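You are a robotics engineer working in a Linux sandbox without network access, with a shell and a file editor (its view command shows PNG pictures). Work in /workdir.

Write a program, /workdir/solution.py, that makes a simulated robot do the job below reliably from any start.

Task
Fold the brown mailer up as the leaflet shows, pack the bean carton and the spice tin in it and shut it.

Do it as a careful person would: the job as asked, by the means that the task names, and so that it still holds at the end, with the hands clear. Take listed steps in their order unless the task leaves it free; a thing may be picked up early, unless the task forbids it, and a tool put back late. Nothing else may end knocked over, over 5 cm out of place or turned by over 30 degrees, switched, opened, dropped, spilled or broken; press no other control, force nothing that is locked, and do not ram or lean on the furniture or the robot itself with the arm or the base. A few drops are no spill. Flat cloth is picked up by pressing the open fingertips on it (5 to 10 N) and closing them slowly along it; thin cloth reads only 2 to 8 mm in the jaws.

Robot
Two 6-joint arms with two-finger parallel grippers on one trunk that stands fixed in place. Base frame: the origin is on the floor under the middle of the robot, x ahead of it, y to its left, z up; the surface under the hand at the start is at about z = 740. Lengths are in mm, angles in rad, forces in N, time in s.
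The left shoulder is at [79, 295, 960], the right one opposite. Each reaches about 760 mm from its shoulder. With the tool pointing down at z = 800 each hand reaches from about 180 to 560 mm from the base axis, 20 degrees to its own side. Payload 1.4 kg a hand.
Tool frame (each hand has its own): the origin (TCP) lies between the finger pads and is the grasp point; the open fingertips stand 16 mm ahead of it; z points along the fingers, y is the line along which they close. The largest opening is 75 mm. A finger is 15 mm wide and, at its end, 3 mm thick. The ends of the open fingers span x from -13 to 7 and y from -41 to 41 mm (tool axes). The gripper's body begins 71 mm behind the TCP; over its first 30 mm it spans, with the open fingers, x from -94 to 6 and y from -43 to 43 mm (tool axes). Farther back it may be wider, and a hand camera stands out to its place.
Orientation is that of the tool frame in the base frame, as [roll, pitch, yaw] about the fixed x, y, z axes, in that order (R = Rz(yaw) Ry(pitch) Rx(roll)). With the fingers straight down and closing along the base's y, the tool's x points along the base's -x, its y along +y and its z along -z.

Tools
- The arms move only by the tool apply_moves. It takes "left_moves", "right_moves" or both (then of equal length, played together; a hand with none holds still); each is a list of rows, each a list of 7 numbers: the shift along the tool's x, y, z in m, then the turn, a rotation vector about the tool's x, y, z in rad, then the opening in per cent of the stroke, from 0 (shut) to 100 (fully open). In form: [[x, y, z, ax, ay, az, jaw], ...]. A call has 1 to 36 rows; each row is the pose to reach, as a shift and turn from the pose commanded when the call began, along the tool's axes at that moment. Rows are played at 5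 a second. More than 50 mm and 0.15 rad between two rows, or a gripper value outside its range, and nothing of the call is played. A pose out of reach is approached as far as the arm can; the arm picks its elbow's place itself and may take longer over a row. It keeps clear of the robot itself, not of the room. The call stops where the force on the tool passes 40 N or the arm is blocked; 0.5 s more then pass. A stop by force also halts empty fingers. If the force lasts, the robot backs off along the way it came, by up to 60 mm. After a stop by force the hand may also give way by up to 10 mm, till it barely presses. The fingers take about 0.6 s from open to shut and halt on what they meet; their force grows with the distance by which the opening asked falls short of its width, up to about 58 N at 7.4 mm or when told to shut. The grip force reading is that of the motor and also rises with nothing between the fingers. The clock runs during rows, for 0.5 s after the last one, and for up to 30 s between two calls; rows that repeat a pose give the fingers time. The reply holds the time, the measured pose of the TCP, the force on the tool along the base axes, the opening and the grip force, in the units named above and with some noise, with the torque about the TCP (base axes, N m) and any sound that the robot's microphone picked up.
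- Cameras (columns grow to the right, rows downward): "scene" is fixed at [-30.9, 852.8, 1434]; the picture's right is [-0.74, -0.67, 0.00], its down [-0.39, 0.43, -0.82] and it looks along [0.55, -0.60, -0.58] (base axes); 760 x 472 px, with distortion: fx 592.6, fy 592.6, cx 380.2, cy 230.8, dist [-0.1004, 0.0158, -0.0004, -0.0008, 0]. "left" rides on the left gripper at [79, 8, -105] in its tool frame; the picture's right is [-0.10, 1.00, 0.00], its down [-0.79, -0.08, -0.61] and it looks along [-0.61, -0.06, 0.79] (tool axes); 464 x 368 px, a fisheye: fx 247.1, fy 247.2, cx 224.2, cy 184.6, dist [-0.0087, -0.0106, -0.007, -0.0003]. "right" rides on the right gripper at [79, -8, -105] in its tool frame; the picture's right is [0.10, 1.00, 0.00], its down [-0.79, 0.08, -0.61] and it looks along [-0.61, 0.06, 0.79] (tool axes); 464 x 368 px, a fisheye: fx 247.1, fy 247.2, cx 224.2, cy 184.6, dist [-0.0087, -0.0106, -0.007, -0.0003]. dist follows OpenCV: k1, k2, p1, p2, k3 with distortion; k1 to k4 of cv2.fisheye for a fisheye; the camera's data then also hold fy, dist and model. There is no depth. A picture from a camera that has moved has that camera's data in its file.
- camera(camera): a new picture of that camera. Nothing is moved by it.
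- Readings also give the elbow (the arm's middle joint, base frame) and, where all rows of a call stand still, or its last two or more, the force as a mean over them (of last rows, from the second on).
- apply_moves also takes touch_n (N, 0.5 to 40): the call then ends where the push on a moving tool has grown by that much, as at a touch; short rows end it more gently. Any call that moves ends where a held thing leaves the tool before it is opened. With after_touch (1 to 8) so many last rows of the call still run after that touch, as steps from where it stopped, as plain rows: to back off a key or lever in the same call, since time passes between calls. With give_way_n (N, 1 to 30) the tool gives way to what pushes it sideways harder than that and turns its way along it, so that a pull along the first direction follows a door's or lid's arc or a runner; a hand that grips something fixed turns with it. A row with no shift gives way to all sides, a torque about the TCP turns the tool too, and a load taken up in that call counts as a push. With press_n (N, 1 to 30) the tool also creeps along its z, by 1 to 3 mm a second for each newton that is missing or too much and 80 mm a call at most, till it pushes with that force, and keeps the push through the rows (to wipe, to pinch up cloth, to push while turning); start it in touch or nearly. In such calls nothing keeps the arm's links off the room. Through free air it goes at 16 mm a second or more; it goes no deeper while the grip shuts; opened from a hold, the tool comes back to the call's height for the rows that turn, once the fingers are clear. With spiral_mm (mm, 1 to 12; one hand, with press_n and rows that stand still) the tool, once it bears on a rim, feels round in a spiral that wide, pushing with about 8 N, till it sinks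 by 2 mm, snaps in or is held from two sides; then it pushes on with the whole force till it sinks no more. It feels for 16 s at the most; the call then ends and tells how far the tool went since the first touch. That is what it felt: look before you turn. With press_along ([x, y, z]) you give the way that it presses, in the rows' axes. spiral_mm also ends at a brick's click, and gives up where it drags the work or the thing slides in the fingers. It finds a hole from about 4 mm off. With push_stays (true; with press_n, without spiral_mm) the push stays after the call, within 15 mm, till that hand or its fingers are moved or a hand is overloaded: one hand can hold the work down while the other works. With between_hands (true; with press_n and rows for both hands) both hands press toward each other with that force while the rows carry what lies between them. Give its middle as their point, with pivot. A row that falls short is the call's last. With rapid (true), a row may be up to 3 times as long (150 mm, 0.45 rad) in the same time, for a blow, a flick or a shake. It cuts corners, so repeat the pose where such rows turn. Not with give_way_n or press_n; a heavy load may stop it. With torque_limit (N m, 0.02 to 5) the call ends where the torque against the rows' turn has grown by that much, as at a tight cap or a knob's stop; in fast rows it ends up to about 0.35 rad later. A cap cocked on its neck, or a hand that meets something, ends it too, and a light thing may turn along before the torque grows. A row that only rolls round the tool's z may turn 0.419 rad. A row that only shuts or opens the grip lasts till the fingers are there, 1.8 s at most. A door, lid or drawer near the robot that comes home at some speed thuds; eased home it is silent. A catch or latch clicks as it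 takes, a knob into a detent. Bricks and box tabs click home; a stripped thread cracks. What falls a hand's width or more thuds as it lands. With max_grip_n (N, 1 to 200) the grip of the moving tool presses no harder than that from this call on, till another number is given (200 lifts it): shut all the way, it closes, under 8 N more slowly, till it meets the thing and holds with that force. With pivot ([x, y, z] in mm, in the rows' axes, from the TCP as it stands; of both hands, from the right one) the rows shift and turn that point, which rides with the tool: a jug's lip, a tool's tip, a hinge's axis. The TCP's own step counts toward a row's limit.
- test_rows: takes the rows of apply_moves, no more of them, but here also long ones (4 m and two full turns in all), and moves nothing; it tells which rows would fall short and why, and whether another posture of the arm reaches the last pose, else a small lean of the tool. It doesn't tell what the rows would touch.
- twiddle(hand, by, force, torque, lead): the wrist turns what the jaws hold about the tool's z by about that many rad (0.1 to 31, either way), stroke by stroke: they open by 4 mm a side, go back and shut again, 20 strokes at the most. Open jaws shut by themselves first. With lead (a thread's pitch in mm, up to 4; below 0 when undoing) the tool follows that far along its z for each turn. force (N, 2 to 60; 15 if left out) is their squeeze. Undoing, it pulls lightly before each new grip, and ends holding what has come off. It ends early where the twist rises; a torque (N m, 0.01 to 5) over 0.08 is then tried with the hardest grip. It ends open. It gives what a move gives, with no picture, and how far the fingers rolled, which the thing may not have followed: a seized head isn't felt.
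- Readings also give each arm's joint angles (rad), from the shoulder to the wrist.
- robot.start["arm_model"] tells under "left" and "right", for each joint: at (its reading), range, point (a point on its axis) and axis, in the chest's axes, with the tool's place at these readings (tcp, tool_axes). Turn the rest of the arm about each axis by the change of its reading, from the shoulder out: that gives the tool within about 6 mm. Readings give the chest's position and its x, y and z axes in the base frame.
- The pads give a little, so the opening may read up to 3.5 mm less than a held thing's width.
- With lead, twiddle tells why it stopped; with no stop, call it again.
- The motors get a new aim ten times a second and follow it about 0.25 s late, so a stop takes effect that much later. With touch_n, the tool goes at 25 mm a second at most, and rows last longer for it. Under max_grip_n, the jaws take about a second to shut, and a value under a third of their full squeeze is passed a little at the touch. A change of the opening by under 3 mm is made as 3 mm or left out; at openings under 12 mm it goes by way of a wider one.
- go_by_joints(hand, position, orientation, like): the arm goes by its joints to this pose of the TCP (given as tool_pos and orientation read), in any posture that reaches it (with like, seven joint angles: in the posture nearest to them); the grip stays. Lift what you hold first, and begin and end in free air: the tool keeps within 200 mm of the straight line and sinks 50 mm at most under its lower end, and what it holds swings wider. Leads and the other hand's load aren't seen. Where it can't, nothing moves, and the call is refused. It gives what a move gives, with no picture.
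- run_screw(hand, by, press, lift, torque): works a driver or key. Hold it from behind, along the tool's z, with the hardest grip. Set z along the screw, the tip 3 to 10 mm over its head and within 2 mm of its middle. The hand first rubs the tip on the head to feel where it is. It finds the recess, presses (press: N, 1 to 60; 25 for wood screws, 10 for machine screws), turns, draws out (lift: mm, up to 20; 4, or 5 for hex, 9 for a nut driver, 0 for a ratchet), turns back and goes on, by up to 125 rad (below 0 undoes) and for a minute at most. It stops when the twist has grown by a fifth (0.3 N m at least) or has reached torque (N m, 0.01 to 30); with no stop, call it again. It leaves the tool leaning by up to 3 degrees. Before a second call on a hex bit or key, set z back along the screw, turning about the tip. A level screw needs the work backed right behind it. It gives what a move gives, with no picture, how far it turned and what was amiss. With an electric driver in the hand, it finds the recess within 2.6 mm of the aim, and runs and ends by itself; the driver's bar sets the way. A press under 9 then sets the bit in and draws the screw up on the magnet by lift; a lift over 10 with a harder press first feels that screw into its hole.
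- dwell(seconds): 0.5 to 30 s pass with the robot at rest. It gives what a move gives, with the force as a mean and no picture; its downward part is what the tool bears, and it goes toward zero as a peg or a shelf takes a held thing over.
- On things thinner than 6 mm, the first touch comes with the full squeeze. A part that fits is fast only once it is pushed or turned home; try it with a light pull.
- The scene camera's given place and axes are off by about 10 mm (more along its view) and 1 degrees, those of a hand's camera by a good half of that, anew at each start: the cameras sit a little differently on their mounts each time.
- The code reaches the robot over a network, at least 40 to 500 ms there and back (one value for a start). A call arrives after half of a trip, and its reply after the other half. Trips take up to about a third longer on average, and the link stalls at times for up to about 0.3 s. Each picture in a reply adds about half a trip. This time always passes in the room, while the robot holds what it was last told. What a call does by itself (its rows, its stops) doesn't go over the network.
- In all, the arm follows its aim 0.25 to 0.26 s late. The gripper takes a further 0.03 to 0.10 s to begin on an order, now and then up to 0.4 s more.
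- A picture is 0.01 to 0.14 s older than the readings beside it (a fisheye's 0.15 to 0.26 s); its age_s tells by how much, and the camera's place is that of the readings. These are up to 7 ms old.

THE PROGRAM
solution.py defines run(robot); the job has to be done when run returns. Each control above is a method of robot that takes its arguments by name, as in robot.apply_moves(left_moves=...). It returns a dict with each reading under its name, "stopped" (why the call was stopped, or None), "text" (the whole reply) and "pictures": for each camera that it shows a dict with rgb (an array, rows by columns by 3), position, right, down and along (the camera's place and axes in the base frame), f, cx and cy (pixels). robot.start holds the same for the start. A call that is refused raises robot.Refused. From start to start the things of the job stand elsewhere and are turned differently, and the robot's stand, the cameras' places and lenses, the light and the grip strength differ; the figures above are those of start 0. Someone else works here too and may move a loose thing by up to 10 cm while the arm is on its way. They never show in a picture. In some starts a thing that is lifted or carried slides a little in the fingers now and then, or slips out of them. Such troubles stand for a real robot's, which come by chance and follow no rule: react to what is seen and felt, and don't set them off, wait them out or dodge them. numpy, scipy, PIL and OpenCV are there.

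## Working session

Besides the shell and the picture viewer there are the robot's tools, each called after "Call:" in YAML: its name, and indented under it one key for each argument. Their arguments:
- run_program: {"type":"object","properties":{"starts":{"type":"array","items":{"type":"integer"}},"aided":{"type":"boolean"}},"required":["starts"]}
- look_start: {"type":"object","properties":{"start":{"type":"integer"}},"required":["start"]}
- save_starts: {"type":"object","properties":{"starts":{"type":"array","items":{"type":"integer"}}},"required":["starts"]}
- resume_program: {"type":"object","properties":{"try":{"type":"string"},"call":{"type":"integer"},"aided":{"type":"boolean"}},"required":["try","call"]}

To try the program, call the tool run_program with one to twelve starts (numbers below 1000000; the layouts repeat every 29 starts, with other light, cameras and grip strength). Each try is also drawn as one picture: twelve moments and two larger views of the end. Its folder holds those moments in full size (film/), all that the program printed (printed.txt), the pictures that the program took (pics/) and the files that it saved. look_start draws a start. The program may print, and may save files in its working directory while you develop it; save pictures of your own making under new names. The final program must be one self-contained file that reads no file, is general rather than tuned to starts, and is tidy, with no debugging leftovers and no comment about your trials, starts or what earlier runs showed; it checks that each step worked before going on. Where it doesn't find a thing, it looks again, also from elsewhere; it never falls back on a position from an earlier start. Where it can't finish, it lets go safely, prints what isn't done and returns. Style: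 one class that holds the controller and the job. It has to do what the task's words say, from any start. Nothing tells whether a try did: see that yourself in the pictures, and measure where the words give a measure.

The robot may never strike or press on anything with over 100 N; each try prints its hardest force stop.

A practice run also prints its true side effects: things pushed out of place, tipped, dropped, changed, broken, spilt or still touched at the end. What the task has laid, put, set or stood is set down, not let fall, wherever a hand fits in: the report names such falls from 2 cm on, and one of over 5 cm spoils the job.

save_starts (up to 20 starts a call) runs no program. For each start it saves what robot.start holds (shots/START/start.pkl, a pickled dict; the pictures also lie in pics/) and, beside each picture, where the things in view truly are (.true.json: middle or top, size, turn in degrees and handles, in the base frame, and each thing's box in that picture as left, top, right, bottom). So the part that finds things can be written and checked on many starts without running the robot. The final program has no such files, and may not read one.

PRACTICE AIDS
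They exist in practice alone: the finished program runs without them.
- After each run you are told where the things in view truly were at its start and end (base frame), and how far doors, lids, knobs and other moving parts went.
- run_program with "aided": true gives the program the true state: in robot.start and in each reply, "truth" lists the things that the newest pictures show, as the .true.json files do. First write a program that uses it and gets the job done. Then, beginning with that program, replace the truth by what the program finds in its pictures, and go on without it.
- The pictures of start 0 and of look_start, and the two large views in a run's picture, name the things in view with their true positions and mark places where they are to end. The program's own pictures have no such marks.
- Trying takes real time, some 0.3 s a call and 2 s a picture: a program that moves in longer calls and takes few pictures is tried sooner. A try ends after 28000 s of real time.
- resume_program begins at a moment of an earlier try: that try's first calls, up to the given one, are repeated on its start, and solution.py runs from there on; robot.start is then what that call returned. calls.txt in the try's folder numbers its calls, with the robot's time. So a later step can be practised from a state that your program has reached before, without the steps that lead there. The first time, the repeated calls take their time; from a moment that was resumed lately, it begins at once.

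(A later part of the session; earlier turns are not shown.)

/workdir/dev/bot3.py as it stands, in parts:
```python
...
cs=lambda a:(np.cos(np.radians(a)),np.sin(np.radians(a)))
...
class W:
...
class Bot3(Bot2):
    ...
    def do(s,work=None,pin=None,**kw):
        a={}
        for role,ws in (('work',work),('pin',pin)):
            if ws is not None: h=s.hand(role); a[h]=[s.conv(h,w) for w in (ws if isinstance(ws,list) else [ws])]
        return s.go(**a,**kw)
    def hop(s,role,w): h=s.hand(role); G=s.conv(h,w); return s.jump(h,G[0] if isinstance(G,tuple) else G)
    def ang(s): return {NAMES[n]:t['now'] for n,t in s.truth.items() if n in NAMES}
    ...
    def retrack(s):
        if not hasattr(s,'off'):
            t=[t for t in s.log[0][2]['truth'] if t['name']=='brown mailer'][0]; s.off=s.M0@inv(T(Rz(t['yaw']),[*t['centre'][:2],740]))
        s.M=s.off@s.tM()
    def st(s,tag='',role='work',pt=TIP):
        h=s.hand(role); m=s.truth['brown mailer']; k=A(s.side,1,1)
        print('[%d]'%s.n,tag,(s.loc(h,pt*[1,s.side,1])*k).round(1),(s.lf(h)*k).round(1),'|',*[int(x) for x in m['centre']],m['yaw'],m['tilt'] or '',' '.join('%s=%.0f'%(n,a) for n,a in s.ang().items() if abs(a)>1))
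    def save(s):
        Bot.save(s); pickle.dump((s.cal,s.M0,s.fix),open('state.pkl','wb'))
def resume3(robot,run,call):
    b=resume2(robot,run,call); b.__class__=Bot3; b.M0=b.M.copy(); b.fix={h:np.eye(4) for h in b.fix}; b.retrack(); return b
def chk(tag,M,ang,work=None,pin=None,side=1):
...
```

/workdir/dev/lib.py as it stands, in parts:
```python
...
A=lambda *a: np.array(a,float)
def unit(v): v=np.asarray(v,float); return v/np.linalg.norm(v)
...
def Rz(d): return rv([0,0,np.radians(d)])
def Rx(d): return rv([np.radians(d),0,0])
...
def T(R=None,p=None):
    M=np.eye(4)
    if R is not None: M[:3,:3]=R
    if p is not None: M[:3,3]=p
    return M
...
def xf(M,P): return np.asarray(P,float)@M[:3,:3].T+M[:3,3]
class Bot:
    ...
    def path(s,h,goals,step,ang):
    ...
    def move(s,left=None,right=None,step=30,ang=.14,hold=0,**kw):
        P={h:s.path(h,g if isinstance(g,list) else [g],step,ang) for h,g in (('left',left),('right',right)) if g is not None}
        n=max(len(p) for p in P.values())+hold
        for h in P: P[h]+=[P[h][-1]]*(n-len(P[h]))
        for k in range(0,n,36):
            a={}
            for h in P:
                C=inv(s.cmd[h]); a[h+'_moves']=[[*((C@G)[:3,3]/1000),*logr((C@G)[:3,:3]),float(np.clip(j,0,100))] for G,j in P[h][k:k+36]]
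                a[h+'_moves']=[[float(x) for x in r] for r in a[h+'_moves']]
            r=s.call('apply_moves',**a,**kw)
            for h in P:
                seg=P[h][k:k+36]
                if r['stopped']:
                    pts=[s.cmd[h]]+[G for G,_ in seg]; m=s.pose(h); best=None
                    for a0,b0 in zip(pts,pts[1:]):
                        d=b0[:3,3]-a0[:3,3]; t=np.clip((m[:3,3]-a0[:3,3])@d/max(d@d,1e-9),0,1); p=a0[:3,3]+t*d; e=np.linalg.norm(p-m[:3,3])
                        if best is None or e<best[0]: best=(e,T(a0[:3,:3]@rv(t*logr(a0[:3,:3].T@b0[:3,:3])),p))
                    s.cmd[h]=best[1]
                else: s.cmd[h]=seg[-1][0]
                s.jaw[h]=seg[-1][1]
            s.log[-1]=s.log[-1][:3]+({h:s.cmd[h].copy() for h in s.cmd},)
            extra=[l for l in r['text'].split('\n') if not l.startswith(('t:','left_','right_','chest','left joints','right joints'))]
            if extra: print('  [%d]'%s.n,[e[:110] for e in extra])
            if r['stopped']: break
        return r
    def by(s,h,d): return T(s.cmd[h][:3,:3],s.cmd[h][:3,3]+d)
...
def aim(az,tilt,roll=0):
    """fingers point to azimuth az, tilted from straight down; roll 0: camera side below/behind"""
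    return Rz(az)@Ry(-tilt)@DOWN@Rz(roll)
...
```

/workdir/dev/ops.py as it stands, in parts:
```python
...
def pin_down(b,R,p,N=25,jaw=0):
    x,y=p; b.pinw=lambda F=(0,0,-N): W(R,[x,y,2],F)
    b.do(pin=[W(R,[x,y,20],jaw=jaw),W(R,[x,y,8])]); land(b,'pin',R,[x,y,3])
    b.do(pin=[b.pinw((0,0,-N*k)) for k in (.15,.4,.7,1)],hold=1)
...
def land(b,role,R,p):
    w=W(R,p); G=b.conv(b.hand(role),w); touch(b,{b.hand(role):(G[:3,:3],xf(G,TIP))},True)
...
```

```bash
cd /workdir/dev; cat cal.py vis.py coll.py mont.py; cat /workdir/runs/046_start12/solution.py 2>/dev/null || ls /workdir/runs/046_start12; cat /workdir/solution.py; cat /workdir/runs/046_start12/printed.txt
```

```text
from vis import *
from scipy.optimize import least_squares
def twist(x): return T(rv(x[3:6]),x[:3])
def untwist(M): return np.r_[M[:3,3],logr(M[:3,:3])]
ZI=A(12,5,0,-10,-20,-30,-40); XI=A(-3.5,-11,-15.4,-22.2,-28.8,-35.5,-42.6)
ZO=A(14.5,11,5,0,-10,-20,-30,-40,-50,-56); TO=A(2.95,3.8,4.8,5.8,7.3,10.9,15.15,19.3,23.4,24.85)
def finger_model(g=37.5):
    zi=np.arange(10,-40,-2.); zo=np.arange(14,-56,-2.); P=[];Tg=[];N=[]
    for s in (1,-1):
        fi=lambda z:np.c_[np.interp(-z,-ZI,XI),0*z+s*g,z]; fo=lambda z:np.c_[0*z+6.5,s*(g+np.interp(-z,-ZO,TO)),z]
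        P+=[fi(zi),fo(zo),[[5,s*(g+1),16.35]]*3]; Tg+=[fi(zi-.5)-fi(zi),fo(zo-.5)-fo(zo),[[0,.5,0]]*3]; N+=[np.tile([0,-s,0],(len(zi),1)),np.tile([0,s,0],(len(zo),1)),[[0,0,1]]*3]
    return np.concatenate(P),np.concatenate(Tg),np.concatenate(N).astype(float)
def fsearch(pic,V,C,mod,w):
    P,Tg,N=mod; uv=project(pic,xf(C,P)); tg=project(pic,xf(C,P+Tg))-uv; tg/=np.linalg.norm(tg,axis=1)[:,None]
    m=np.c_[tg[:,1],-tg[:,0]]; m*=np.sign((m*(project(pic,xf(C,P+N))-uv)).sum(1))[:,None]
    t=np.arange(-w-1.5,w+1.6,.5); Q=uv[:,None]+m[:,None]*t[None,:,None]
    v=map_coordinates(V,[Q[...,1],Q[...,0]],order=1,mode='nearest'); g=v[:,6:]+v[:,5:-1]+v[:,4:-2]-v[:,2:-4]-v[:,1:-5]-v[:,:-6]
    k=np.argmax(g,1);i=np.arange(len(P));kk=np.clip(k,1,g.shape[1]-2);a,b,c=g[i,kk-1],g[i,kk],g[i,kk+1]
    off=t[3:-3][kk]+.5*np.clip(.5*(a-c)/np.minimum(a-2*b+c,-1e-6),-1,1)
    return uv+m*off[:,None],m,(k==kk)&(b>25)
def fit_mount(pics,nominal):
    """nominal: camera in tool. returns x with true = twist(x)@nominal"""
    V=np.median([cv2.GaussianBlur(p['rgb'].astype('f4').mean(-1),(0,0),.6) for p in pics],0); pic=pics[0]; mod=finger_model(); x=np.zeros(6)
    for w in (28,14,7,3,3):
        tgt,m,ok=fsearch(pic,V,inv(twist(x)@nominal),mod,w)
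        f=lambda x:np.r_[((project(pic,xf(inv(twist(x)@nominal),mod[0]))-tgt)*m).sum(1)*ok,x/[6,6,6,.012,.012,.012]*1.5]
        r=least_squares(f,x,loss='cauchy',f_scale=max(.7,w/4),x_scale=[1,1,1,.01,.01,.01]); x=r.x
    return x,r.jac.T@r.jac,(np.abs(r.fun[:-6])[ok]<.7).sum()
def flat_info(pic,C):
    P,N=samples(HALF); uv=project(pic,xf(C,P)); H,W=pic['rgb'].shape[:2]; S,V=brown(pic)
    ui=project(pic,xf(C,P-4*N)); uo=project(pic,xf(C,P+4*N)); g=lambda I,u: map_coordinates(I,[u[:,1],u[:,0]],order=1,cval=np.nan)
    ok=(g(S,ui)-g(S,uo)>.2)&(g(V,uo)>g(V,ui)*.9); tg=project(pic,xf(C,P+np.cross(N,[0,0,.5])))-uv; tg/=np.linalg.norm(tg,axis=1)[:,None]; m=np.c_[tg[:,1],-tg[:,0]]
    Jm=np.stack([((project(pic,xf(twist(np.eye(6)[j]*1e-4)@C,P))-uv)*m).sum(1)[ok]/1e-4 for j in range(6)],1)
    cov=inv(Jm.T@Jm/1.5**2+np.diag([1e-4]*3+[1.]*3))+np.diag([.4**2]*3+[.0015**2]*3)
    return np.linalg.cholesky(inv(cov)).T
SQ=np.radians([.7,.7,.9,1.5,2,2.5])
class Cal:
    def __init__(s,kin,nominal): s.kin=kin; s.nominal=nominal; s.dq=np.zeros(6); s.mx=np.zeros(6)
    def true(s,Tr,q,dq=None): return s.kin.fk(q+(s.dq if dq is None else dq))@inv(s.kin.fk(q))@Tr
    def cam(s,pic,q,dq=None,mx=None): return s.true(camT(pic)@inv(s.nominal),q,dq)@twist(s.mx if mx is None else mx)@s.nominal
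def bundle(cals,obs,mounts,M0):
    hs=list(cals)
    def res(p):
        M=M0@T(rv([0,0,p[2]]),[p[0],p[1],0]); out=[]
        for i,h in enumerate(hs):
            dq,mx=p[3+12*i:9+12*i],p[9+12*i:15+12*i]
            out+=[dq/SQ,mounts[h][1]@(mx-mounts[h][0])]
            for pic,q,C,Lw in obs[h]: out.append(Lw@untwist(inv(cals[h].cam(pic,q,dq,mx))@M@inv(C)))
        return np.concatenate(out)
    p0=np.concatenate([np.zeros(3)]+[np.r_[np.zeros(6),mounts[h][0]] for h in hs])
    r=least_squares(res,p0,loss='soft_l1',f_scale=1.5,x_scale=[1,1,.01]+([.01]*6+[1]*3+[.01]*3)*len(hs)); p=r.x
    for i,h in enumerate(hs): cals[h].dq,cals[h].mx=p[3+12*i:9+12*i],p[9+12*i:15+12*i]
    return M0@T(rv([0,0,p[2]]),[p[0],p[1],0]),r
def mount_obs(pics,nominal):
    x,I,n=fit_mount(pics,nominal); cov=inv(I)*.6**2+np.diag([.3**2]*3+[.002**2]*3)
    return x,np.linalg.cholesky(inv(cov)).T,n
from lib import *
from scipy.ndimage import map_coordinates
def brown(pic):
    im=cv2.GaussianBlur(pic['rgb'].astype('f4'),(0,0),.7)+4
    return np.log(im[...,0]/im[...,2]),im.mean(-1)
HALF=[(10,-129),(100,-129),None,(101,-128),(131,-125),(155.5,-112),(155.5,-67),None,(159,-62),(170,-62),None,(174,-58.5),(242,-55.7),(242,-46),None,(245,-41),(245,-24),None,(242,-18),(242,18),None,(245,24),(245,41),None,(242,46),(242,55.7),(174,58.5),None,(170,62),(159,62),None,(155.5,67),(155.5,112),(131,125),(112,127),None,(110,140.5),(122,150),(133,162),(143,175),(149,185),(149,222),(96,241.5),None,(86,254),(86,292),(81,304),(69,310.5),(0,310.5)]
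def samples(half,ds=4):
    P=[];N=[]
    for a,b in zip(half,half[1:]):
        if a is None or b is None: continue
        a,b=A(*a),A(*b);l=np.linalg.norm(b-a);n=max(1,int(l/ds));d=(b-a)/l
        for i in range(n): P.append(a+(b-a)*(i+.5)/n);N.append([d[1],-d[0]])
    P,N=np.array(P),np.array(N)
    P=np.r_[P,P*[-1,1]];N=np.r_[N,N*[-1,1]]
    return np.c_[P,0*P[:,0]+2.],np.c_[N,0*P[:,0]]
def fit_flat(pic,C,half=None,wins=(24,12,6,3,3),show=None):
    """C: box->camera"""
    P,N=samples(half or HALF); S,V=brown(pic); H,Wd=S.shape
    for w in wins:
        uv=project(pic,xf(C,P)); n=project(pic,xf(C,P+N*.5))-uv
        tg=project(pic,xf(C,P+np.cross(N,[0,0,.5])))-uv; tg/=np.linalg.norm(tg,axis=1)[:,None]
        m=np.c_[tg[:,1],-tg[:,0]]; m*=np.sign((m*n).sum(1))[:,None]
        t=np.arange(-w-3,w+3.1,.5); Q=uv[:,None]+m[:,None]*t[None,:,None]
        s=map_coordinates(S,[Q[...,1],Q[...,0]],order=1,cval=np.nan);v=map_coordinates(V,[Q[...,1],Q[...,0]],order=1,cval=np.nan)
        g=s[:,:-12]+s[:,2:-10]+s[:,4:-8]-s[:,8:-4]-s[:,10:-2]-s[:,12:]; g/=3
        g[~(v[:,12:]>v[:,:-12]*.9)]=0; g=np.nan_to_num(g)
        k=np.argmax(g*(1-.3*np.abs(t[6:-6])/w),1); i=np.arange(len(P)); kk=np.clip(k,1,g.shape[1]-2)
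        a,b_,c=g[i,kk-1],g[i,kk],g[i,kk+1]; off=t[6:-6][kk]+.5*np.clip(.5*(a-c)/np.minimum(a-2*b_+c,-1e-6),-1,1)
        ok=(b_>.15)&(k==kk); tgt=uv+m*off[:,None]
        for it in range(4):
            f=lambda x:((project(pic,xf(T(rv(x[3:]),x[:3])@C,P[ok]))-tgt[ok])*m[ok]).sum(1)
            r=f(np.zeros(6)); Jm=np.stack([(f(np.eye(6)[j]*1e-4)-r)/1e-4 for j in range(6)],1)
            wt=1/(1+(r/max(.7,w/4))**2)
            x=-np.linalg.solve(Jm.T@(Jm*wt[:,None])+np.diag([1e-2]*3+[3e2]*3),Jm.T@(wt*r)); C=T(rv(x[3:]),x[:3])@C
    return C,int((np.abs(r)<1).sum()),float(np.median(np.abs(r)))
def rect(pic,C,s=3,x0=-260,x1=260,y0=-145,y1=325,z=2.):
    X,Y=np.meshgrid(np.arange(x0,x1,1/s),np.arange(y1,y0,-1/s)); Pc=xf(C,np.stack([X,Y,0*X+z],-1))
    uv=project(pic,Pc).astype('f4'); return cv2.remap(pic['rgb'][...,::-1].copy(),uv[...,0],uv[...,1],cv2.INTER_CUBIC)
from lib import *
SP=np.load('/workdir/dev/spheres.npy'); FI=SP[:,0].astype(int)
_am=pickle.load(open('/workdir/shots/12/start.pkl','rb'))['arm_model']; K={h:Kin(_am[h]) for h in ('left','right')}
def frames(h,q):
    M,pt,ax=K[h].fk(q,links=True); sg=1 if h=='left' else -1
    F=[]
    for a,b_,y in ((1,2,ax[1]),(2,3,ax[2]),(3,4,ax[3])):
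        x=unit(pt[b_]-pt[a]); y=unit(y-x*(x@y)); F.append(T(np.c_[x,y,np.cross(x,y)],pt[a]))
    z=M[:3,2]; x=unit(ax[4]-z*(z@ax[4])); F.append(T(np.c_[x,np.cross(z,x),z],pt[5]))
    F.append(M@np.diag([1,sg,1,1.])); return np.array(F)
def centres(h,q):
    F=frames(h,q)[FI]; return np.einsum('sij,sj->si',F[:,:3,:3],SP[:,1:4])+F[:,:3,3]
def gapq(ql,qr):
    a,b=centres('left',ql),centres('right',qr)
    return (np.linalg.norm(a[:,None]-b[None],axis=-1)-SP[:,4,None]-SP[None,:,4]).min()
def gap(L,R,M=np.eye(4)):
    ql,e1=K['left'].ik(M@L); qr,e2=K['right'].ik(M@R)
    if e1>.2: return -1000
    if e2>.2: return -2000
    return round(gapq(ql,qr))
import sys,cv2,glob,numpy as np
# mont.py run pattern scale cols [from] [to]
run,pat,sc,cols=sys.argv[1],sys.argv[2],float(sys.argv[3]),int(sys.argv[4])
d=glob.glob('/workdir/runs/%s*'%run)[0]
fs=sorted(f for p in pat.split(',') for f in glob.glob(d+'/'+p))
a=int(sys.argv[5]) if len(sys.argv)>5 else 0; z=int(sys.argv[6]) if len(sys.argv)>6 else None
fs=fs[a:z]; ims=[]
for f in fs:
    i=cv2.imread(f); i=cv2.resize(i,None,fx=sc,fy=sc,interpolation=cv2.INTER_CUBIC if sc>1 else cv2.INTER_AREA)
    if ('left' in f or 'right' in f) and '/pics/' in f: i=i[::-1,::-1].copy()
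    cv2.putText(i,f.split('/')[-1][:-4],(5,18),0,.6,(0,0,255),2); ims.append(i)
H=max(i.shape[0] for i in ims);W=max(i.shape[1] for i in ims)
ims=[cv2.copyMakeBorder(i,0,H-i.shape[0],0,W-i.shape[1],0) for i in ims]
while len(ims)%cols: ims.append(ims[0]*0)
cv2.imwrite('/workdir/tmp/m.png',np.vstack([np.hstack(ims[i:i+cols]) for i in range(0,len(ims),cols)]))
import sys; sys.path.insert(0,'/workdir/dev')
from ops import *
def run(robot):
    b=resume3(robot,'039',68); b.side=-1; b.fix['right'][2,3]=3.8; b.fix['left'][2,3]=3.2
    X=22; out=A(0,-1,0); r=67.4
    b.do(work=W(aim(90,20,90),[X,-138,25]),pin=W(aim(-90,30),[X,30,25]))
    pin_down(b,aim(-90,30),(X,30),N=25)
    P=lambda d,z: A(X,-61.6-d,z)
    for N,lean in ((12,10),(12,20),(12,0),(8,12),(18,12)):
        R=aim(90,lean,90); o=''; b.retrack()
        b.do(work=W(R,P(r+10,10))); land(b,'work',R,P(r+10,0))
        b.do(work=[W(R,P(r+10,.5)),W(R,P(r-7,0))],step=5,hold=1); print(N,lean,b.loc('left'),b.lf('left'))
        b.do(work=[W(R,P(r-7,0),-out*N*k-Z*2*k) for k in (.25,.5,.75,1)],pin=[b.pinw(out*N*k*.7-Z*25) for k in (.25,.5,.75,1)],hold=2); print(N,lean,b.loc('left'),b.lf('left'))
        for a in np.arange(4,21,2):
            c,s=cs(a); t=5.7*min(1,a/18)
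            b.do(work=W(R,P(r*c-7,r*s+.5),-N*(out*c+Z*s)+t*(Z*c-out*s))); an=b.ang(); p=b.loc('left')
            o+=' %.1f/%.1f/%.0f'%(an['front'],p[2]-r*cs(an['front'])[1],b.lf('left')[1])
            if p[1]>-110 or an['front']>12: break
        print(o)
        b.do(work=W(R,[X,-138,25]),pin=b.pinw(),hold=1)
    b.st()
import sys; sys.path.insert(0,'/workdir/dev')
from ops import *
def run(robot):
    b=resume3(robot,'039',68); b.side=-1; b.fix['right'][2,3]=3.8; b.fix['left'][2,3]=3.2
    X=22; out=A(0,-1,0); r=67.4
    b.do(work=W(aim(90,20,90),[X,-138,25]),pin=W(aim(-90,30),[X,30,25]))
    pin_down(b,aim(-90,30),(X,30),N=25)
    P=lambda d,z: A(X,-61.6-d,z)
    for N,lean in ((12,10),(12,20),(12,0),(8,12),(18,12)):
        R=aim(90,lean,90); o=''; b.retrack()
        b.do(work=W(R,P(r+10,10))); land(b,'work',R,P(r+10,0))
        b.do(work=[W(R,P(r+10,.5)),W(R,P(r-7,0))],step=5,hold=1); print(N,lean,b.loc('left'),b.lf('left'))
        b.do(work=[W(R,P(r-7,0),-out*N*k-Z*2*k) for k in (.25,.5,.75,1)],pin=[b.pinw(out*N*k*.7-Z*25) for k in (.25,.5,.75,1)],hold=2); print(N,lean,b.loc('left'),b.lf('left'))
        for a in np.arange(4,21,2):
            c,s=cs(a); t=5.7*min(1,a/18)
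            b.do(work=W(R,P(r*c-7,r*s+.5),-N*(out*c+Z*s)+t*(Z*c-out*s))); an=b.ang(); p=b.loc('left')
            o+=' %.1f/%.1f/%.0f'%(an['front'],p[2]-r*cs(an['front'])[1],b.lf('left')[1])
            if p[1]>-110 or an['front']>12: break
        print(o)
        b.do(work=W(R,[X,-138,25]),pin=b.pinw(),hold=1)
    b.st()
   touch right 4.0 3.8 -0.2 3.6 [-2.9 -3.1 12. ]
   touch left 4.0 2.9 0.8 4.0 [-0.5  0.9  4.8]
12 10 [ -21.4  -126.21    0.43] [ 1.79 -3.15  1.8 ]
12 10 [ -21.46 -122.97    1.08] [  1.68 -12.11   2.84]
 0.8/2.1/-12 3.2/2.1/-9 4.7/2.4/-13 6.3/2.4/-10 8.5/2.2/-10 10.6/2.5/-13 12.5/2.6/-12
   touch left 4.0 3.5 0.1 4.1 [-0.8  0.7  4.8]
12 20 [ -20.87 -125.57    1.23] [ 3.06 -4.07  6.  ]
12 20 [ -20.68 -123.01    2.2 ] [ -0.41 -13.2    6.79]
 -0.0/4.8/-4 -0.0/20.1/0
   touch left 4.0 3.6 0.1 4.2 [-1.1  1.4  6.3]
12 0 [ -23.54 -126.33    1.15] [ 1.18 -4.36  2.5 ]
12 0 [ -23.6  -123.33    1.31] [ -0.71 -12.28   4.6 ]
 0.4/2.6/-12 1.4/2.9/-12 4.9/2.8/-8 5.7/3.1/-12 7.7/3.0/-11 9.9/3.1/-12 11.5/2.9/-10 13.3/3.1/-13
   touch left 4.0 3.3 0.4 4.5 [-2.4  2.2  9.2]
8 12 [ -22.39 -126.06    0.56] [ 0.87 -3.19  3.7 ]
8 12 [ -22.42 -123.98    1.25] [ 1.46 -8.93  2.67]
 0.9/2.1/-6 2.7/2.4/-7 4.5/2.4/-6 6.2/2.6/-8 8.1/2.5/-8 10.3/2.9/-8 0.0/25.5/1
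   touch left 4.0 3.9 -0.3 4.3 [-1.4  1.3  6.9]
18 12 [ -21.95 -126.43    1.22] [ 2.22 -3.02  1.1 ]
18 12 [ -21.97 -121.32    2.17] [  0.89 -17.27   3.06]
 0.4/3.0/-17 1.9/3.2/-16 4.1/3.1/-17 5.9/3.0/-16 8.2/3.0/-17 9.3/3.2/-19 11.6/3.3/-16 12.8/3.6/-17
[129]  [  20.9 -136.6   25. ] [-1.   0.4 -1.2] | 377 -43 741 -170.0  
```

View /workdir/start0/pics/000_scene.png

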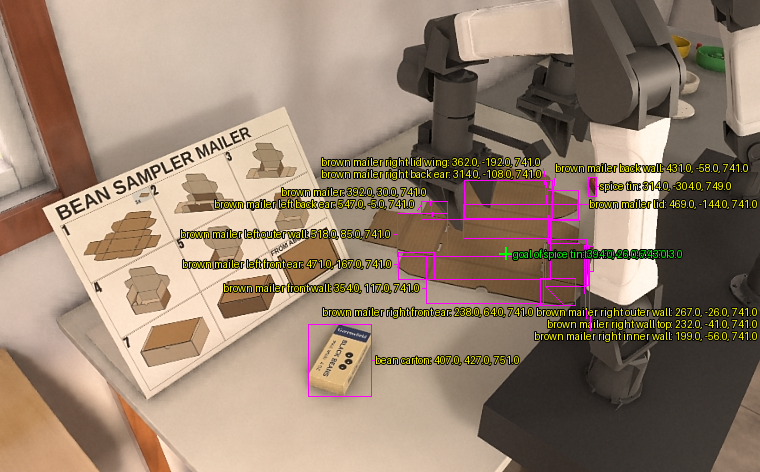

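```bash
cd /workdir/dev; cat >> ops.py <<'EOF'

def rot(hinge,axis,a):
    R=rv(unit(axis)*np.radians(a)); h=A(*hinge); return T(R,h-R@h)
def flift(b,R,c0,n0,hinge,axis,N,Tq,angs,cancel=.7,off=7,pz=25,each=True):
    """friction lift of the edge point c0 (x,y), pushing along n0"""
    c0=A(*c0,0); n0=unit(A(*n0,0))
    b.do(work=[W(R,c0-10*n0+Z*25,jaw=0),W(R,c0-10*n0+Z*8)]); land(b,'work',R,c0-10*n0)
    b.do(work=[W(R,c0-10*n0+Z*.5),W(R,c0+off*n0)],step=5,hold=1); b.st('slid')
    ks=(.25,.5,.75,1)
    b.do(work=[W(R,c0+off*n0,(n0*N-Z*2)*k) for k in ks],pin=[b.pinw(-n0*N*k*cancel-Z*pz) for k in ks],hold=2); b.st('load')
    for grp in angs:
        ws=[];ps=[]
        for a in grp:
            M=rot(hinge,axis,a); F=M[:3,:3]@(n0*N+Z*Tq*min(1,a/18))
            ws.append(W(R,xf(M,c0+Z*.5)+n0*off,F)); ps.append(b.pinw(-F*[cancel,cancel,0]-Z*pz))
        b.do(work=ws,pin=ps); b.st('%.0f'%a)
EOF
cat > /workdir/tmp/c1.py <<'EOF'
import sys; sys.path.insert(0,'/workdir/dev')
from ops import *
M=T(Rz(-90),[376,-12,740])
for az,tl in ((108,25),(108,28),(125,28),(135,30),(135,34),(150,40)):
  for roll in (0,-30):
    chk('%d %d %d'%(az,tl,roll),M,{},W(aim(az,tl,roll),[116,246,0]),W(aim(30,20),[31,30,3]))
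EOF
python3 /workdir/tmp/c1.py
```

```text
108 25 0   work: tip-wingR 5  pin: tip-base -1
108 25 -30   work: tip-wingR 4  pin: tip-base -1
108 28 0   work: tip-wingR 5  pin: tip-base -1
108 28 -30   work: tip-wingR 4  pin: tip-base -1
125 28 0   work: tip-wingR 5  pin: tip-base -1
125 28 -30   work: tip-wingR 5  pin: tip-base -1
135 30 0   work: tip-wingR 5  pin: tip-base -1
135 30 -30   pin: tip-base -1
135 34 0   work: tip-wingR 5  pin: tip-base -1
135 34 -30   work: tip-wingR 5  pin: tip-base -1
150 40 0   pin: tip-base -1
150 40 -30   work: tip-wingR 5  pin: tip-base -1
```

```bash
cd /workdir; cat > solution.py <<'EOF'
import sys; sys.path.insert(0,'/workdir/dev')
from ops import *
def run(robot):
    b=resume3(robot,'013',38)
    R=aim(125,28,50); Rp=aim(30,20)
    b.hop('pin',W(Rp,[33,40,60])); b.hop('work',W(R,[116,246,60]))
    pin_down(b,Rp,(33,40),N=20)
    flift(b,R,(110,236.4),(-.35,-.94),(0,61.7,0),(1,0,0),9,2.4,[np.arange(a+1,a+4.1,1.5) for a in range(0,40,4)],pz=20)
    b.pic('scene'); b.save()
EOF
```

```text
(no output)
```

Call:
resume_program:
  try: "013_start12"
  call: 38
  aided: true

```text
start 12: the program ran to its end; ended at 88 s after 22 calls; force stops 0; side effects: sampler is still touched; picture: runs/047_start12/film.png
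truly, at the start (base frame, mm): brown mailer middle [376.0, -12.0, 741.0], turned -94.0 degrees; bean carton middle [499.0, 350.0, 751.0], turned -21.0 degrees; brown mailer inside top [380.0, -13.0, 743.0], turned -94.0 degrees; spice tin middle [559.0, -252.0, 749.0], turned -167.0 degrees; brown mailer right inner wall middle [361.0, -223.0, 741.0], turned to 0.0 degrees (shut 90.0, open 0.0); brown mailer right wall top middle [364.0, -187.0, 741.0], turned to 0.0 degrees (shut 90.0, open 0.0); brown mailer right outer wall middle [367.0, -149.0, 741.0], turned to 0.0 degrees (shut 90.0, open 0.0); brown mailer right front ear middle [273.0, -133.0, 741.0], turned to -0.0 degrees (shut 90.0, open 0.0); brown mailer left inner wall middle [391.0, 199.0, 741.0], turned to 0.0 degrees (shut 90.0, open 0.0); brown mailer right back ear middle [461.0, -146.0, 741.0], turned to 0.0 degrees (shut 90.0, open 0.0); brown mailer left wall top middle [388.0, 162.0, 741.0], turned to 0.0 degrees (shut 90.0, open 0.0); brown mailer left front ear middle [291.0, 122.0, 741.0], turned to -0.0 degrees (shut 90.0, open 0.0)
truly, at the end (base frame, mm): brown mailer middle [378.0, -14.0, 741.0], turned -94.0 degrees; bean carton middle [499.0, 350.0, 751.0], turned -21.0 degrees; brown mailer inside top [382.0, -14.0, 743.0], turned -94.0 degrees; spice tin middle [559.0, -252.0, 749.0], turned -167.0 degrees; brown mailer back wall middle [473.0, -20.0, 742.0], turned to 0.0 degrees (shut 90.0, open 0.0); brown mailer right back ear middle [463.0, -147.0, 742.0], turned to 0.0 degrees (shut 90.0, open 0.0); brown mailer right outer wall middle [368.0, -151.0, 741.0], turned to 0.0 degrees (shut 90.0, open 0.0); brown mailer right lid wing middle [559.0, -144.0, 742.0], turned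 to 0.2 degrees (shut 90.0, open 0.0); brown mailer front wall middle [283.0, -7.0, 742.0], turned to 0.0 degrees (shut 90.0, open 0.0); brown mailer right wall top middle [366.0, -188.0, 742.0], turned to -0.0 degrees (shut 90.0, open 0.0); brown mailer lid middle [567.0, -27.0, 742.0], turned to 0.2 degrees (shut 90.0, open 0.0); brown mailer left back ear middle [481.0, 107.0, 742.0], turned to 0.0 degrees (shut 90.0, open 0.0); brown mailer right front ear middle [275.0, -134.0, 742.0], turned to 0.0 degrees (shut 90.0, open 0.0); brown mailer left outer wall middle [387.0, 124.0, 742.0], turned to 0.0 degrees (shut 90.0, open 0.0); brown mailer right inner wall middle [363.0, -225.0, 742.0], turned to -0.0 degrees (shut 90.0, open 0.0); brown mailer left front ear middle [293.0, 120.0, 742.0], turned to 0.0 degrees (shut 90.0, open 0.0)
truly, parts that move: brown mailer right inner wall turns from 90 (shut) to 0 (open) degrees: 0 at the start, 0 to 0 on the way, -0 at the end; brown mailer right wall top turns from 90 (shut) to 0 (open) degrees: 0 at the start, 0 to 0 on the way, -0 at the end; brown mailer right outer wall turns from 90 (shut) to 0 (open) degrees: 0 at the start, 0 to 0 on the way, 0 at the end; brown mailer right front ear turns from 90 (shut) to 0 (open) degrees: -0 at the start, -0 to -0 on the way, 0 at the end; brown mailer left inner wall turns from 90 (shut) to 0 (open) degrees: 0 at the start, 0 to 0 on the way, -0 at the end; brown mailer right back ear turns from 90 (shut) to 0 (open) degrees: 0 at the start, 0 to 0 on the way, 0 at the end; brown mailer left wall top turns from 90 (shut) to 0 (open) degrees: 0 at the start, 0 to 0 on the way, 0 at the end; brown mailer left front ear turns from 90 (shut) to 0 (open) degrees: -0 at the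 start, -0 to -0 on the way, 0 at the end
   touch left 7.0 4.7 1.8 1.8 [-4.7  3.8  8. ]
   touch right 7.0 3.2 3.4 3.4 [-7.8 -2.5  5.5]
[48] slid [111.  238.8   1.2] [0.9 6.1 1. ] | 378 -14 741 -94.0  
[49] load [110.1 235.   -0.6] [3.2 8.1 1.2] | 378 -14 741 -94.0  
[50] 4 [109.4 234.9   9. ] [ 4.2 10.8 -1.7] | 378 -14 741 -94.0  back=2 lid=2 wingR=1
[51] 8 [109.6 233.8  21. ] [ 3.2 11.8 -2.1] | 378 -14 741 -94.0  back=4 lid=4 wingR=3
[52] 12 [109.3 231.2  33.9] [ 4.4 11.4 -1.2] | 378 -14 741 -94.0  back=6 lid=7 wingR=4
[53] 16 [108.8 227.8  46.6] [ 4.9 12.1 -0.3] | 378 -14 741 -94.0  back=9 lid=10 wingR=6
[54] 20 [103.5 206.9  54.3] [-0.9  1.8 -1.1] | 378 -14 741 -94.0  
[55] 24 [101.5 178.3  59.5] [-0.9  4.8 -1.1] | 378 -14 741 -94.0  
[56] 28 [101.1 172.8  71.7] [-1.2  5.4 -0.2] | 378 -14 741 -94.0  
[57] 32 [102.5 167.   80.9] [-0.6  4.5 -1.3] | 378 -14 741 -94.0  
[58] 36 [101.4 159.1  90.3] [-0.8  4.2 -0.9] | 378 -14 741 -94.0  
[59] 40 [102.3 152.7 101. ] [-0.7  4.1 -0.7] | 378 -14 741 -94.0
```

```bash
cd /workdir; python3 - <<'EOF'
s=open('dev/ops.py').read()
s=s.replace("pz=25,each=True):","pz=25,follow=0,show=True):").replace("ws.append(W(R,xf(M,c0+Z*.5)+n0*off,F))","ws.append(W(rot(hinge,axis,a*follow)[:3,:3]@R,xf(M,c0+Z*.5)+n0*off,F))")
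s=s.replace("hold=1); b.st('slid')","hold=1); show and b.st('slid')").replace("hold=2); b.st('load')","hold=1); show and b.st('load')")
open('dev/ops.py','w').write(s)
EOF
cat > solution.py <<'EOF'
import sys; sys.path.insert(0,'/workdir/dev')
from ops import *
def run(robot):
    b=resume3(robot,'013',38)
    R=aim(125,28,50); Rp=aim(30,20)
    b.hop('pin',W(Rp,[33,40,60])); b.hop('work',W(R,[116,246,60]))
    pin_down(b,Rp,(33,40),N=20)
    for N,fol in ((2,0),(5,0),(5,1),(9,1)):
        b.retrack(); print(N,fol)
        flift(b,R,(110,236.4),(-.35,-.94),(0,61.7,0),(1,0,0),N,2.4,[np.arange(2,16.1,2),(19,22),(25,28),(31,34)],pz=20,follow=fol,show=False)
        b.do(work=[W(R,[125,270,110]),W(R,[125,260,40])],pin=b.pinw()); b.st('free')
        if b.ang()['back']>3: break
    b.save()
EOF
```

```text
(no output)
```

Call:
resume_program:
  try: "013_start12"
  call: 38
  aided: true

```text
start 12: the program ran to its end; ended at 129 s after 43 calls; force stops 0; side effects: sampler is still touched; picture: runs/048_start12/film.png
truly, at the start (base frame, mm): brown mailer middle [376.0, -12.0, 741.0], turned -94.0 degrees; bean carton middle [499.0, 350.0, 751.0], turned -21.0 degrees; brown mailer inside top [380.0, -13.0, 743.0], turned -94.0 degrees; spice tin middle [559.0, -252.0, 749.0], turned -167.0 degrees; brown mailer right inner wall middle [361.0, -223.0, 741.0], turned to 0.0 degrees (shut 90.0, open 0.0); brown mailer right wall top middle [364.0, -187.0, 741.0], turned to 0.0 degrees (shut 90.0, open 0.0); brown mailer right outer wall middle [367.0, -149.0, 741.0], turned to 0.0 degrees (shut 90.0, open 0.0); brown mailer right front ear middle [273.0, -133.0, 741.0], turned to -0.0 degrees (shut 90.0, open 0.0); brown mailer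 left inner wall middle [391.0, 199.0, 741.0], turned to 0.0 degrees (shut 90.0, open 0.0); brown mailer right back ear middle [461.0, -146.0, 741.0], turned to 0.0 degrees (shut 90.0, open 0.0); brown mailer left wall top middle [388.0, 162.0, 741.0], turned to 0.0 degrees (shut 90.0, open 0.0); brown mailer left front ear middle [291.0, 122.0, 741.0], turned to -0.0 degrees (shut 90.0, open 0.0)
truly, at the end (base frame, mm): brown mailer middle [378.0, -14.0, 741.0], turned -94.0 degrees; bean carton middle [499.0, 350.0, 751.0], turned -21.0 degrees; brown mailer inside top [382.0, -14.0, 743.0], turned -94.0 degrees; spice tin middle [559.0, -252.0, 749.0], turned -167.0 degrees; brown mailer back wall middle [473.0, -20.0, 741.0], turned to 0.0 degrees (shut 90.0, open 0.0); brown mailer right lid wing middle [556.0, -144.0, 762.0], turned to 0.5 degrees (shut 90.0, open 0.0); brown mailer right back ear middle [463.0, -147.0, 742.0], turned to 1.1 degrees (shut 90.0, open 0.0); brown mailer right outer wall middle [368.0, -151.0, 742.0], turned to 0.0 degrees (shut 90.0, open 0.0); brown mailer front wall middle [283.0, -7.0, 742.0], turned to 0.0 degrees (shut 90.0, open 0.0); brown mailer tuck flap middle [648.0, -33.0, 792.0], turned to 0.0 degrees (shut 90.0, open 0.0); brown mailer lid middle [563.0, -27.0, 762.0], turned to 19.8 degrees (shut 90.0, open 0.0); brown mailer right wall top middle [366.0, -188.0, 742.0], turned to -0.0 degrees (shut 90.0, open 0.0); brown mailer left back ear middle [481.0, 107.0, 742.0], turned to 1.1 degrees (shut 90.0, open 0.0); brown mailer right front ear middle [275.0, -134.0, 742.0], turned to 0.0 degrees (shut 90.0, open 0.0); brown mailer left outer wall middle [388.0, 124.0, 742.0], turned to 0.1 degrees (shut 90.0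, open 0.0); brown mailer right inner wall middle [363.0, -225.0, 742.0], turned to -0.0 degrees (shut 90.0, open 0.0)
truly, parts that move: brown mailer right inner wall turns from 90 (shut) to 0 (open) degrees: 0 at the start, 0 to 0 on the way, -0 at the end; brown mailer right wall top turns from 90 (shut) to 0 (open) degrees: 0 at the start, 0 to 0 on the way, -0 at the end; brown mailer right outer wall turns from 90 (shut) to 0 (open) degrees: 0 at the start, 0 to 0 on the way, 0 at the end; brown mailer right front ear turns from 90 (shut) to 0 (open) degrees: -0 at the start, -0 to -0 on the way, 0 at the end; brown mailer left inner wall turns from 90 (shut) to 0 (open) degrees: 0 at the start, 0 to 0 on the way, -0 at the end; brown mailer right back ear turns from 90 (shut) to 0 (open) degrees: 0 at the start, 0 to 1.1 on the way, 1.1 at the end; brown mailer left wall top turns from 90 (shut) to 0 (open) degrees: 0 at the start, 0 to 0 on the way, 0 at the end; brown mailer left front ear turns from 90 (shut) to 0 (open) degrees: -0 at the start, -0 to -0 on the way, 0 at the end
   touch left 7.0 4.8 1.7 1.7 [-1.5  2.7  7.7]
2 0
   touch right 7.0 3.2 3.5 3.5 [-5.7 -1.4  4.8]
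[50] 16 [107.3 223.8  47.2] [-0.6  4.4 -1. ] | 378 -14 741 -94.0  
[51] 22 [105.6 210.6  61.1] [ 0.5 -0.4 -1. ] | 378 -14 741 -94.0  
[52] 28 [105.4 201.4  78.5] [-0.5  5.3 -0.9] | 378 -14 741 -94.0  
[53] 34 [104.6 190.8  93.8] [-1.7  4.4 -1.9] | 378 -14 741 -94.0  
[54] free [126.7 251.4  34.8] [-1.4  5.5 -1.5] | 378 -14 741 -94.0  
5 0
   touch right 4.0 3.4 0.3 3.7 [-6.5 -1.3  5. ]
[59] 16 [108.9 228.2  47.9] [ 1.7  8.7 -1.3] | 378 -14 741 -94.0  back=10 lid=8 wingR=7
[60] 22 [103.3 199.6  59.6] [-0.5  4.  -1.3] | 378 -14 741 -94.0  bearR=1 bearL=1
[61] 28 [104.1 191.   74.5] [-0.3  4.9 -1. ] | 378 -14 741 -94.0  bearR=1 bearL=1
[62] 34 [102.9 180.1  89.6] [-1.1  4.2 -1.5] | 378 -14 741 -94.0  bearR=1 bearL=1
[63] free [125.1 255.4  36.6] [-1.   4.8 -0.7] | 378 -14 741 -94.0  bearR=1 bearL=1
5 1
   touch right 4.0 3.9 -0.2 3.5 [-6.9 -1.9  5. ]
[68] 16 [108.6 228.2  49.9] [ 1.4  8.5 -0.8] | 378 -14 741 -94.0  bearR=1 bearL=1 back=10 lid=9 wingR=4
[69] 22 [108.5 221.   67.7] [2.5 8.7 0.1] | 378 -14 741 -94.0  bearR=1 bearL=1 back=14 lid=13 wingR=6
[70] 28 [108.5 212.6  82.6] [ 2.6  7.9 -0.9] | 378 -14 741 -94.0  bearR=1 bearL=1 back=16 lid=18 wingR=8
[71] 34 [109.  200.4  96.5] [2.6 6.8 0.2] | 378 -14 741 -94.0  bearR=1 bearL=1 back=16 lid=28 wingR=10
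[72] free [129.3 253.4  36.6] [-0.1  4.7 -0.2] | 378 -14 741 -94.0  bearR=1 bearL=1 lid=6
9 1
   touch right 4.0 3.8 -0.2 3.3 [ 0.6 -1.9  5.8]
[77] 16 [109.2 225.9  46.8] [ 3.7 10.9  1.9] | 378 -14 741 -94.0  bearR=1 bearL=1 back=4 lid=24 wingR=3
[78] 22 [109.2 217.2  63.8] [4.2 9.1 2.5] | 378 -14 741 -94.0  bearR=1 bearL=1 back=5 lid=33 wingR=5
[79] 28 [109.5 205.1  77.8] [5.  7.9 1.8] | 378 -14 741 -94.0  bearR=1 bearL=1 back=4 lid=44 wingR=7
[80] 34 [110.  191.2  86.6] [4.3 6.9 2.3] | 378 -14 741 -94.0  bearR=1 bearL=1 back=2 lid=56 wingR=8
[81] free [128.7 249.9  33.1] [-0.7  5.5 -1.3] | 378 -14 741 -94.0  bearR=1 bearL=1 lid=20
```

```bash
cd /workdir; python3 - <<'EOF'
s=open('dev/ops.py').read()
s=s.replace("follow=0,show=True):","follow=0,show=True,via=None):").replace("""    b.do(work=[W(R,c0-10*n0+Z*25,jaw=0),W(R,c0-10*n0+Z*8)]); land(b,'work',R,c0-10*n0)
    b.do(work=[W(R,c0-10*n0+Z*.5),W(R""","""    via=[c0-10*n0] if via is None else [A(*v,0) for v in via]
    b.do(work=[W(R,via[0]+Z*25,jaw=0),W(R,via[0]+Z*8)]); land(b,'work',R,via[0])
    b.do(work=[W(R,v+Z*.5) for v in via]+[W(R""")
open('dev/ops.py','w').write(s)
EOF
cat > solution.py <<'EOF'
import sys; sys.path.insert(0,'/workdir/dev')
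from ops import *
def run(robot):
    b=resume3(robot,'013',38)
    R=aim(180,20); Rp=aim(20,42,-30)
    chk('',b.M,{},W(R,[108,130,0]),W(Rp,[85,20,3]))
    b.hop('pin',W(Rp,[85,20,60])); b.hop('work',W(R,[130,140,60]))
    pin_down(b,Rp,(85,20),N=25)
    for N,fol in ((20,1),(14,1)):
        b.retrack(); print(N,fol)
        flift(b,R,(108,127.2),(0,-1),(0,61.7,0),(1,0,0),N,6,[np.arange(3,16.1,3),(19,22),(25,28),(31,34),(38,42)],pz=25,follow=fol,via=[(128,139),(110,132)])
        b.pic('scene')
        if b.ang()['back']>25: break
        b.do(work=[W(R,[130,140,70]),W(R,[130,140,40])],pin=b.pinw()); b.st('free')
    b.save()
EOF
```

```text
(no output)
```

Call:
resume_program:
  try: "013_start12"
  call: 38
  aided: true

```text
start 12: the program ran to its end; ended at 109 s after 34 calls; force stops 1, the hardest at 40 N; side effects: sampler is still touched; picture: runs/049_start12/film.png
truly, at the start (base frame, mm): brown mailer middle [376.0, -12.0, 741.0], turned -94.0 degrees; bean carton middle [499.0, 350.0, 751.0], turned -21.0 degrees; brown mailer inside top [380.0, -13.0, 743.0], turned -94.0 degrees; spice tin middle [559.0, -252.0, 749.0], turned -167.0 degrees; brown mailer right inner wall middle [361.0, -223.0, 741.0], turned to 0.0 degrees (shut 90.0, open 0.0); brown mailer right wall top middle [364.0, -187.0, 741.0], turned to 0.0 degrees (shut 90.0, open 0.0); brown mailer right outer wall middle [367.0, -149.0, 741.0], turned to 0.0 degrees (shut 90.0, open 0.0); brown mailer right front ear middle [273.0, -133.0, 741.0], turned to -0.0 degrees (shut 90.0, open 0.0); brown mailer left inner wall middle [391.0, 199.0, 741.0], turned to 0.0 degrees (shut 90.0, open 0.0); brown mailer right back ear middle [461.0, -146.0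, 741.0], turned to 0.0 degrees (shut 90.0, open 0.0); brown mailer left wall top middle [388.0, 162.0, 741.0], turned to 0.0 degrees (shut 90.0, open 0.0); brown mailer left front ear middle [291.0, 122.0, 741.0], turned to -0.0 degrees (shut 90.0, open 0.0)
truly, at the end (base frame, mm): brown mailer middle [332.0, -15.0, 741.0], turned -102.0 degrees; bean carton middle [499.0, 350.0, 751.0], turned -21.0 degrees; brown mailer inside top [336.0, -16.0, 743.0], turned -102.0 degrees; spice tin middle [559.0, -252.0, 749.0], turned -167.0 degrees; brown mailer right outer wall middle [302.0, -150.0, 742.0], turned to 0.0 degrees (shut 90.0, open 0.0); brown mailer right back ear middle [397.0, -160.0, 742.0], turned to 0.0 degrees (shut 90.0, open 0.0); brown mailer right lid wing middle [492.0, -170.0, 742.0], turned to 0.0 degrees (shut 90.0, open 0.0); brown mailer back wall middle [425.0, -36.0, 741.0], turned to -0.0 degrees (shut 90.0, open 0.0); brown mailer right wall top middle [295.0, -186.0, 742.0], turned to 0.0 degrees (shut 90.0, open 0.0); brown mailer right front ear middle [213.0, -120.0, 742.0], turned to 0.0 degrees (shut 90.0, open 0.0); brown mailer front wall middle [239.0, 5.0, 742.0], turned to 0.0 degrees (shut 90.0, open 0.0); brown mailer right inner wall middle [287.0, -222.0, 742.0], turned to 0.0 degrees (shut 90.0, open 0.0); brown mailer lid middle [517.0, -56.0, 741.0], turned to 0.0 degrees (shut 90.0, open 0.0); brown mailer tuck flap middle [605.0, -75.0, 742.0], turned to 0.0 degrees (shut 90.0, open 0.0); brown mailer left outer wall middle [361.0, 119.0, 742.0], turned to 0.0 degrees (shut 90.0, open 0.0); brown mailer left back ear middle [451.0, 89.0, 742.0], turned to 0.0 degrees (shut 90.0, open 0.0)
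truly, parts that move: brown mailer right inner wall turns from 90 (shut) to 0 (open) degrees: 0 at the start, 0 to 0 on the way, 0 at the end; brown mailer right wall top turns from 90 (shut) to 0 (open) degrees: 0 at the start, 0 to 0 on the way, 0 at the end; brown mailer right outer wall turns from 90 (shut) to 0 (open) degrees: 0 at the start, 0 to 0 on the way, 0 at the end; brown mailer right front ear turns from 90 (shut) to 0 (open) degrees: -0 at the start, -0 to -0 on the way, 0 at the end; brown mailer left inner wall turns from 90 (shut) to 0 (open) degrees: 0 at the start, 0 to 0 on the way, -0 at the end; brown mailer right back ear turns from 90 (shut) to 0 (open) degrees: 0 at the start, 0 to 0 on the way, 0 at the end; brown mailer left wall top turns from 90 (shut) to 0 (open) degrees: 0 at the start, 0 to 0 on the way, 0 at the end; brown mailer left front ear turns from 90 (shut) to 0 (open) degrees: -0 at the start, -0 to -0 on the way, 0 at the end
   work: tip-back 3 | tip-bearR -1 | tip-wingR 4  pin: tip-base -1  GAP -7
   touch left 7.0 6.1 0.3 0.3 [-3.5  3.8  7.6]
20 1
   touch right 10.0 5.3 4.2 4.2 [-2.4 -1.4  7.1]
[49] slid [118.6 130.8   0.7] [3.1 5.1 4.2] | 378 -17 741 -94.0  
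[50] load [117.  118.5  -1.9] [ 3.9 21.1  5.2] | 378 -17 741 -94.0  
  [51] ['stops so far: 1, the hardest at 40 N', 'stopped in row 3 (left hand): the force on the tool passed its limit at 40 N (the readings are from after the ']
[51] 15 [123.5 121.6   2.5] [ 2.7 -1.8  5.6] | 378 -15 742 -96.0  
  [52] ['stops so far: 1, the hardest at 40 N']
[52] 22 [112.6 167.1  26.1] [ 8.  13.6 15.9] | 376 -15 741 -96.0  
  [53] ['stops so far: 1, the hardest at 40 N']
[53] 28 [112.7 177.8  39.1] [ 8.5 14.1 20.2] | 375 -15 741 -96.0  
  [54] ['stops so far: 1, the hardest at 40 N']
[54] 34 [116.1 181.9  49.4] [ 7.5 16.1 21.2] | 375 -15 741 -96.0  
  [55] ['stops so far: 1, the hardest at 40 N']
[55] 42 [120.4 186.2  68.9] [ 5.5 20.5 24.4] | 375 -14 741 -96.0  
  [57] ['stops so far: 1, the hardest at 40 N']
[57] free [121.1 210.8  79.2] [ 1.8 -4.1 -0.2] | 356 -17 741 -99.0  
14 1
  [58] ['stops so far: 1, the hardest at 40 N']
  [59] ['stops so far: 1, the hardest at 40 N']
  [60] ['stops so far: 1, the hardest at 40 N']
  [61] ['stops so far: 1, the hardest at 40 N']
  [62] ['stops so far: 1, the hardest at 40 N']
  [63] ['stops so far: 1, the hardest at 40 N']
   touch right 19.0 30.4 -17.5 -13.3 [-2.4 -0.1  1.1]
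  [64] ['stops so far: 1, the hardest at 40 N']
[64] slid [ 94.2 199.5  17.2] [-1.4  3.2 -0.9] | 355 -17 741 -99.0  
  [65] ['stops so far: 1, the hardest at 40 N']
[65] load [108.9 146.9  -6.5] [ 0.4 -0.5  2.4] | 343 -17 741 -101.0  
  [66] ['stops so far: 1, the hardest at 40 N']
[66] 15 [107.7 158.7   6.7] [5.3 6.9 6.5] | 343 -17 741 -101.0  
  [67] ['stops so far: 1, the hardest at 40 N']
[67] 22 [105.5 170.4  20.1] [6.9 8.4 9.7] | 342 -15 741 -101.0  
  [68] ['stops so far: 1, the hardest at 40 N']
[68] 28 [107.  176.3  31.1] [ 9.3 11.  13.2] | 342 -15 741 -101.0  
  [69] ['stops so far: 1, the hardest at 40 N']
[69] 34 [108.6 181.   43.7] [11.1 12.1 18.1] | 342 -14 741 -101.0  
  [70] ['stops so far: 1, the hardest at 40 N']
[70] 42 [113.7 183.4  65.9] [ 8.7 18.4 19.7] | 341 -14 741 -101.0  
  [72] ['stops so far: 1, the hardest at 40 N']
[72] free [118.3 204.7  63.4] [ 0.2 -3.5  0.1] | 332 -15 741 -102.0
```

```bash
cd /workdir; python3 - <<'EOF'
s=open('dev/lib.py').read()
s=s.replace("'left joints','right joints'))]","'left joints','right joints','stops so far'))]")
s=s.replace("            if r['stopped']: break\n","            if r['stopped']:\n                if 'touch_n' not in kw: s.save(); raise RuntimeError(r['stopped'])\n                break\n")
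open('dev/lib.py','w').write(s)
EOF
cat >> dev/ops.py <<'EOF'
def fsweep(a,X,R,Tq=5.6,N=9):
    c,s=cs(a); k=np.clip((a-85)/25,0,1)
    p1=A(X,-61.6-67.4*c-1.5*s-6.2,max(.5,1.5+67.4*s-1.5*c-13)); p2=A(X,-61.6-55*c-1.5*s-3*s,1.5+55*s-1.5*c)
    n=N*np.interp(a,[40,80],[1,0]); F=Tq*np.interp(a,[10,28],[0,1])*A(0,s,c)+n*A(0,c,-s)
    return W(R,p1*(1-k)+p2*k,F)
EOF
cat > tmp/c1.py <<'EOF'
import sys; sys.path.insert(0,'/workdir/dev')
from ops import *
M=T(Rz(-94),[378,-14,740])
R=aim(180,35); Rp=Rx(-12)@aim(0,38); pin=W(Rp,[0,5,3])
for a in (0,15,32):
    Mr=rot((0,-61.6,0),(-1,0,0),a); chk('lift %d'%a,M,{'front':a},W(Mr[:3,:3]@R,xf(Mr,[35,-132,0])),pin)
for a in (10,45,80,100,120,140,155,165): chk('sw %d'%a,M,{'front':a},fsweep(a,35,R),pin)
EOF
python3 tmp/c1.py
```

```text
lift 0   work: tip-front -1  pin: tip-base -1
lift 15   work: tip-front -1  pin: tip-base -1
lift 32   work: tip-front -1  pin: tip-base -1  GAP -2
sw 10   work: tip-front 0 | fing-front -0  pin: tip-base -1
sw 45   work: tip-front 1 | fing-front -0  pin: tip-base -1
sw 80   work: tip-front 2 | fing-front 0  pin: tip-base -1
sw 100   work: tip-front -0 | fing-front -0  pin: tip-base -1  GAP 14
sw 120   work: tip-front -1 | fing-front 2  pin: tip-base -1  GAP 0
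sw 140   work: tip-front -1 | fing-front 5  pin: tip-base -1 | fing-front 5  GAP -3
sw 155   work: tip-front -1  pin: tip-base -1 | fing-front -0  GAP -4
sw 165   work: tip-front -1  pin: tip-base -1 | tip-front -1 | fing-front -1  GAP -4
```

```bash
cd /workdir; cat > tmp/c1.py <<'EOF'
import sys; sys.path.insert(0,'/workdir/dev')
from ops import *
M=T(Rz(-94),[378,-14,740])
print(SP[:,0],SP[SP[:,0]==4])
for X,px,tw,tp,roll in ((35,0,40,42,0),(50,0,35,38,0),(50,0,42,42,0),(50,-10,42,42,0),(35,0,45,45,0),(35,0,35,38,90),(35,0,35,38,-90)):
  R=aim(180,tw); Rp=Rx(-12)@aim(0,tp,roll); pin=W(Rp,[px,8,3]); o=[]
  for a in (0,15,32):
    Mr=rot((0,-61.6,0),(-1,0,0),a); o.append(BX.gap(pin.G,W(Mr[:3,:3]@R,xf(Mr,[X,-132,0])).G,M))
  for a in (80,100,120,140,155,165): o.append(BX.gap(pin.G,fsweep(a,X,R).G,M))
  print(X,px,tw,tp,roll,o)
EOF
python3 tmp/c1.py
```

```text
Traceback (most recent call last):
  File "/workdir/tmp/c1.py", line 4, in <module>
    print(SP[:,0],SP[SP[:,0]==4])
          ^^
NameError: name 'SP' is not defined. Did you mean: 'SQ'?
```

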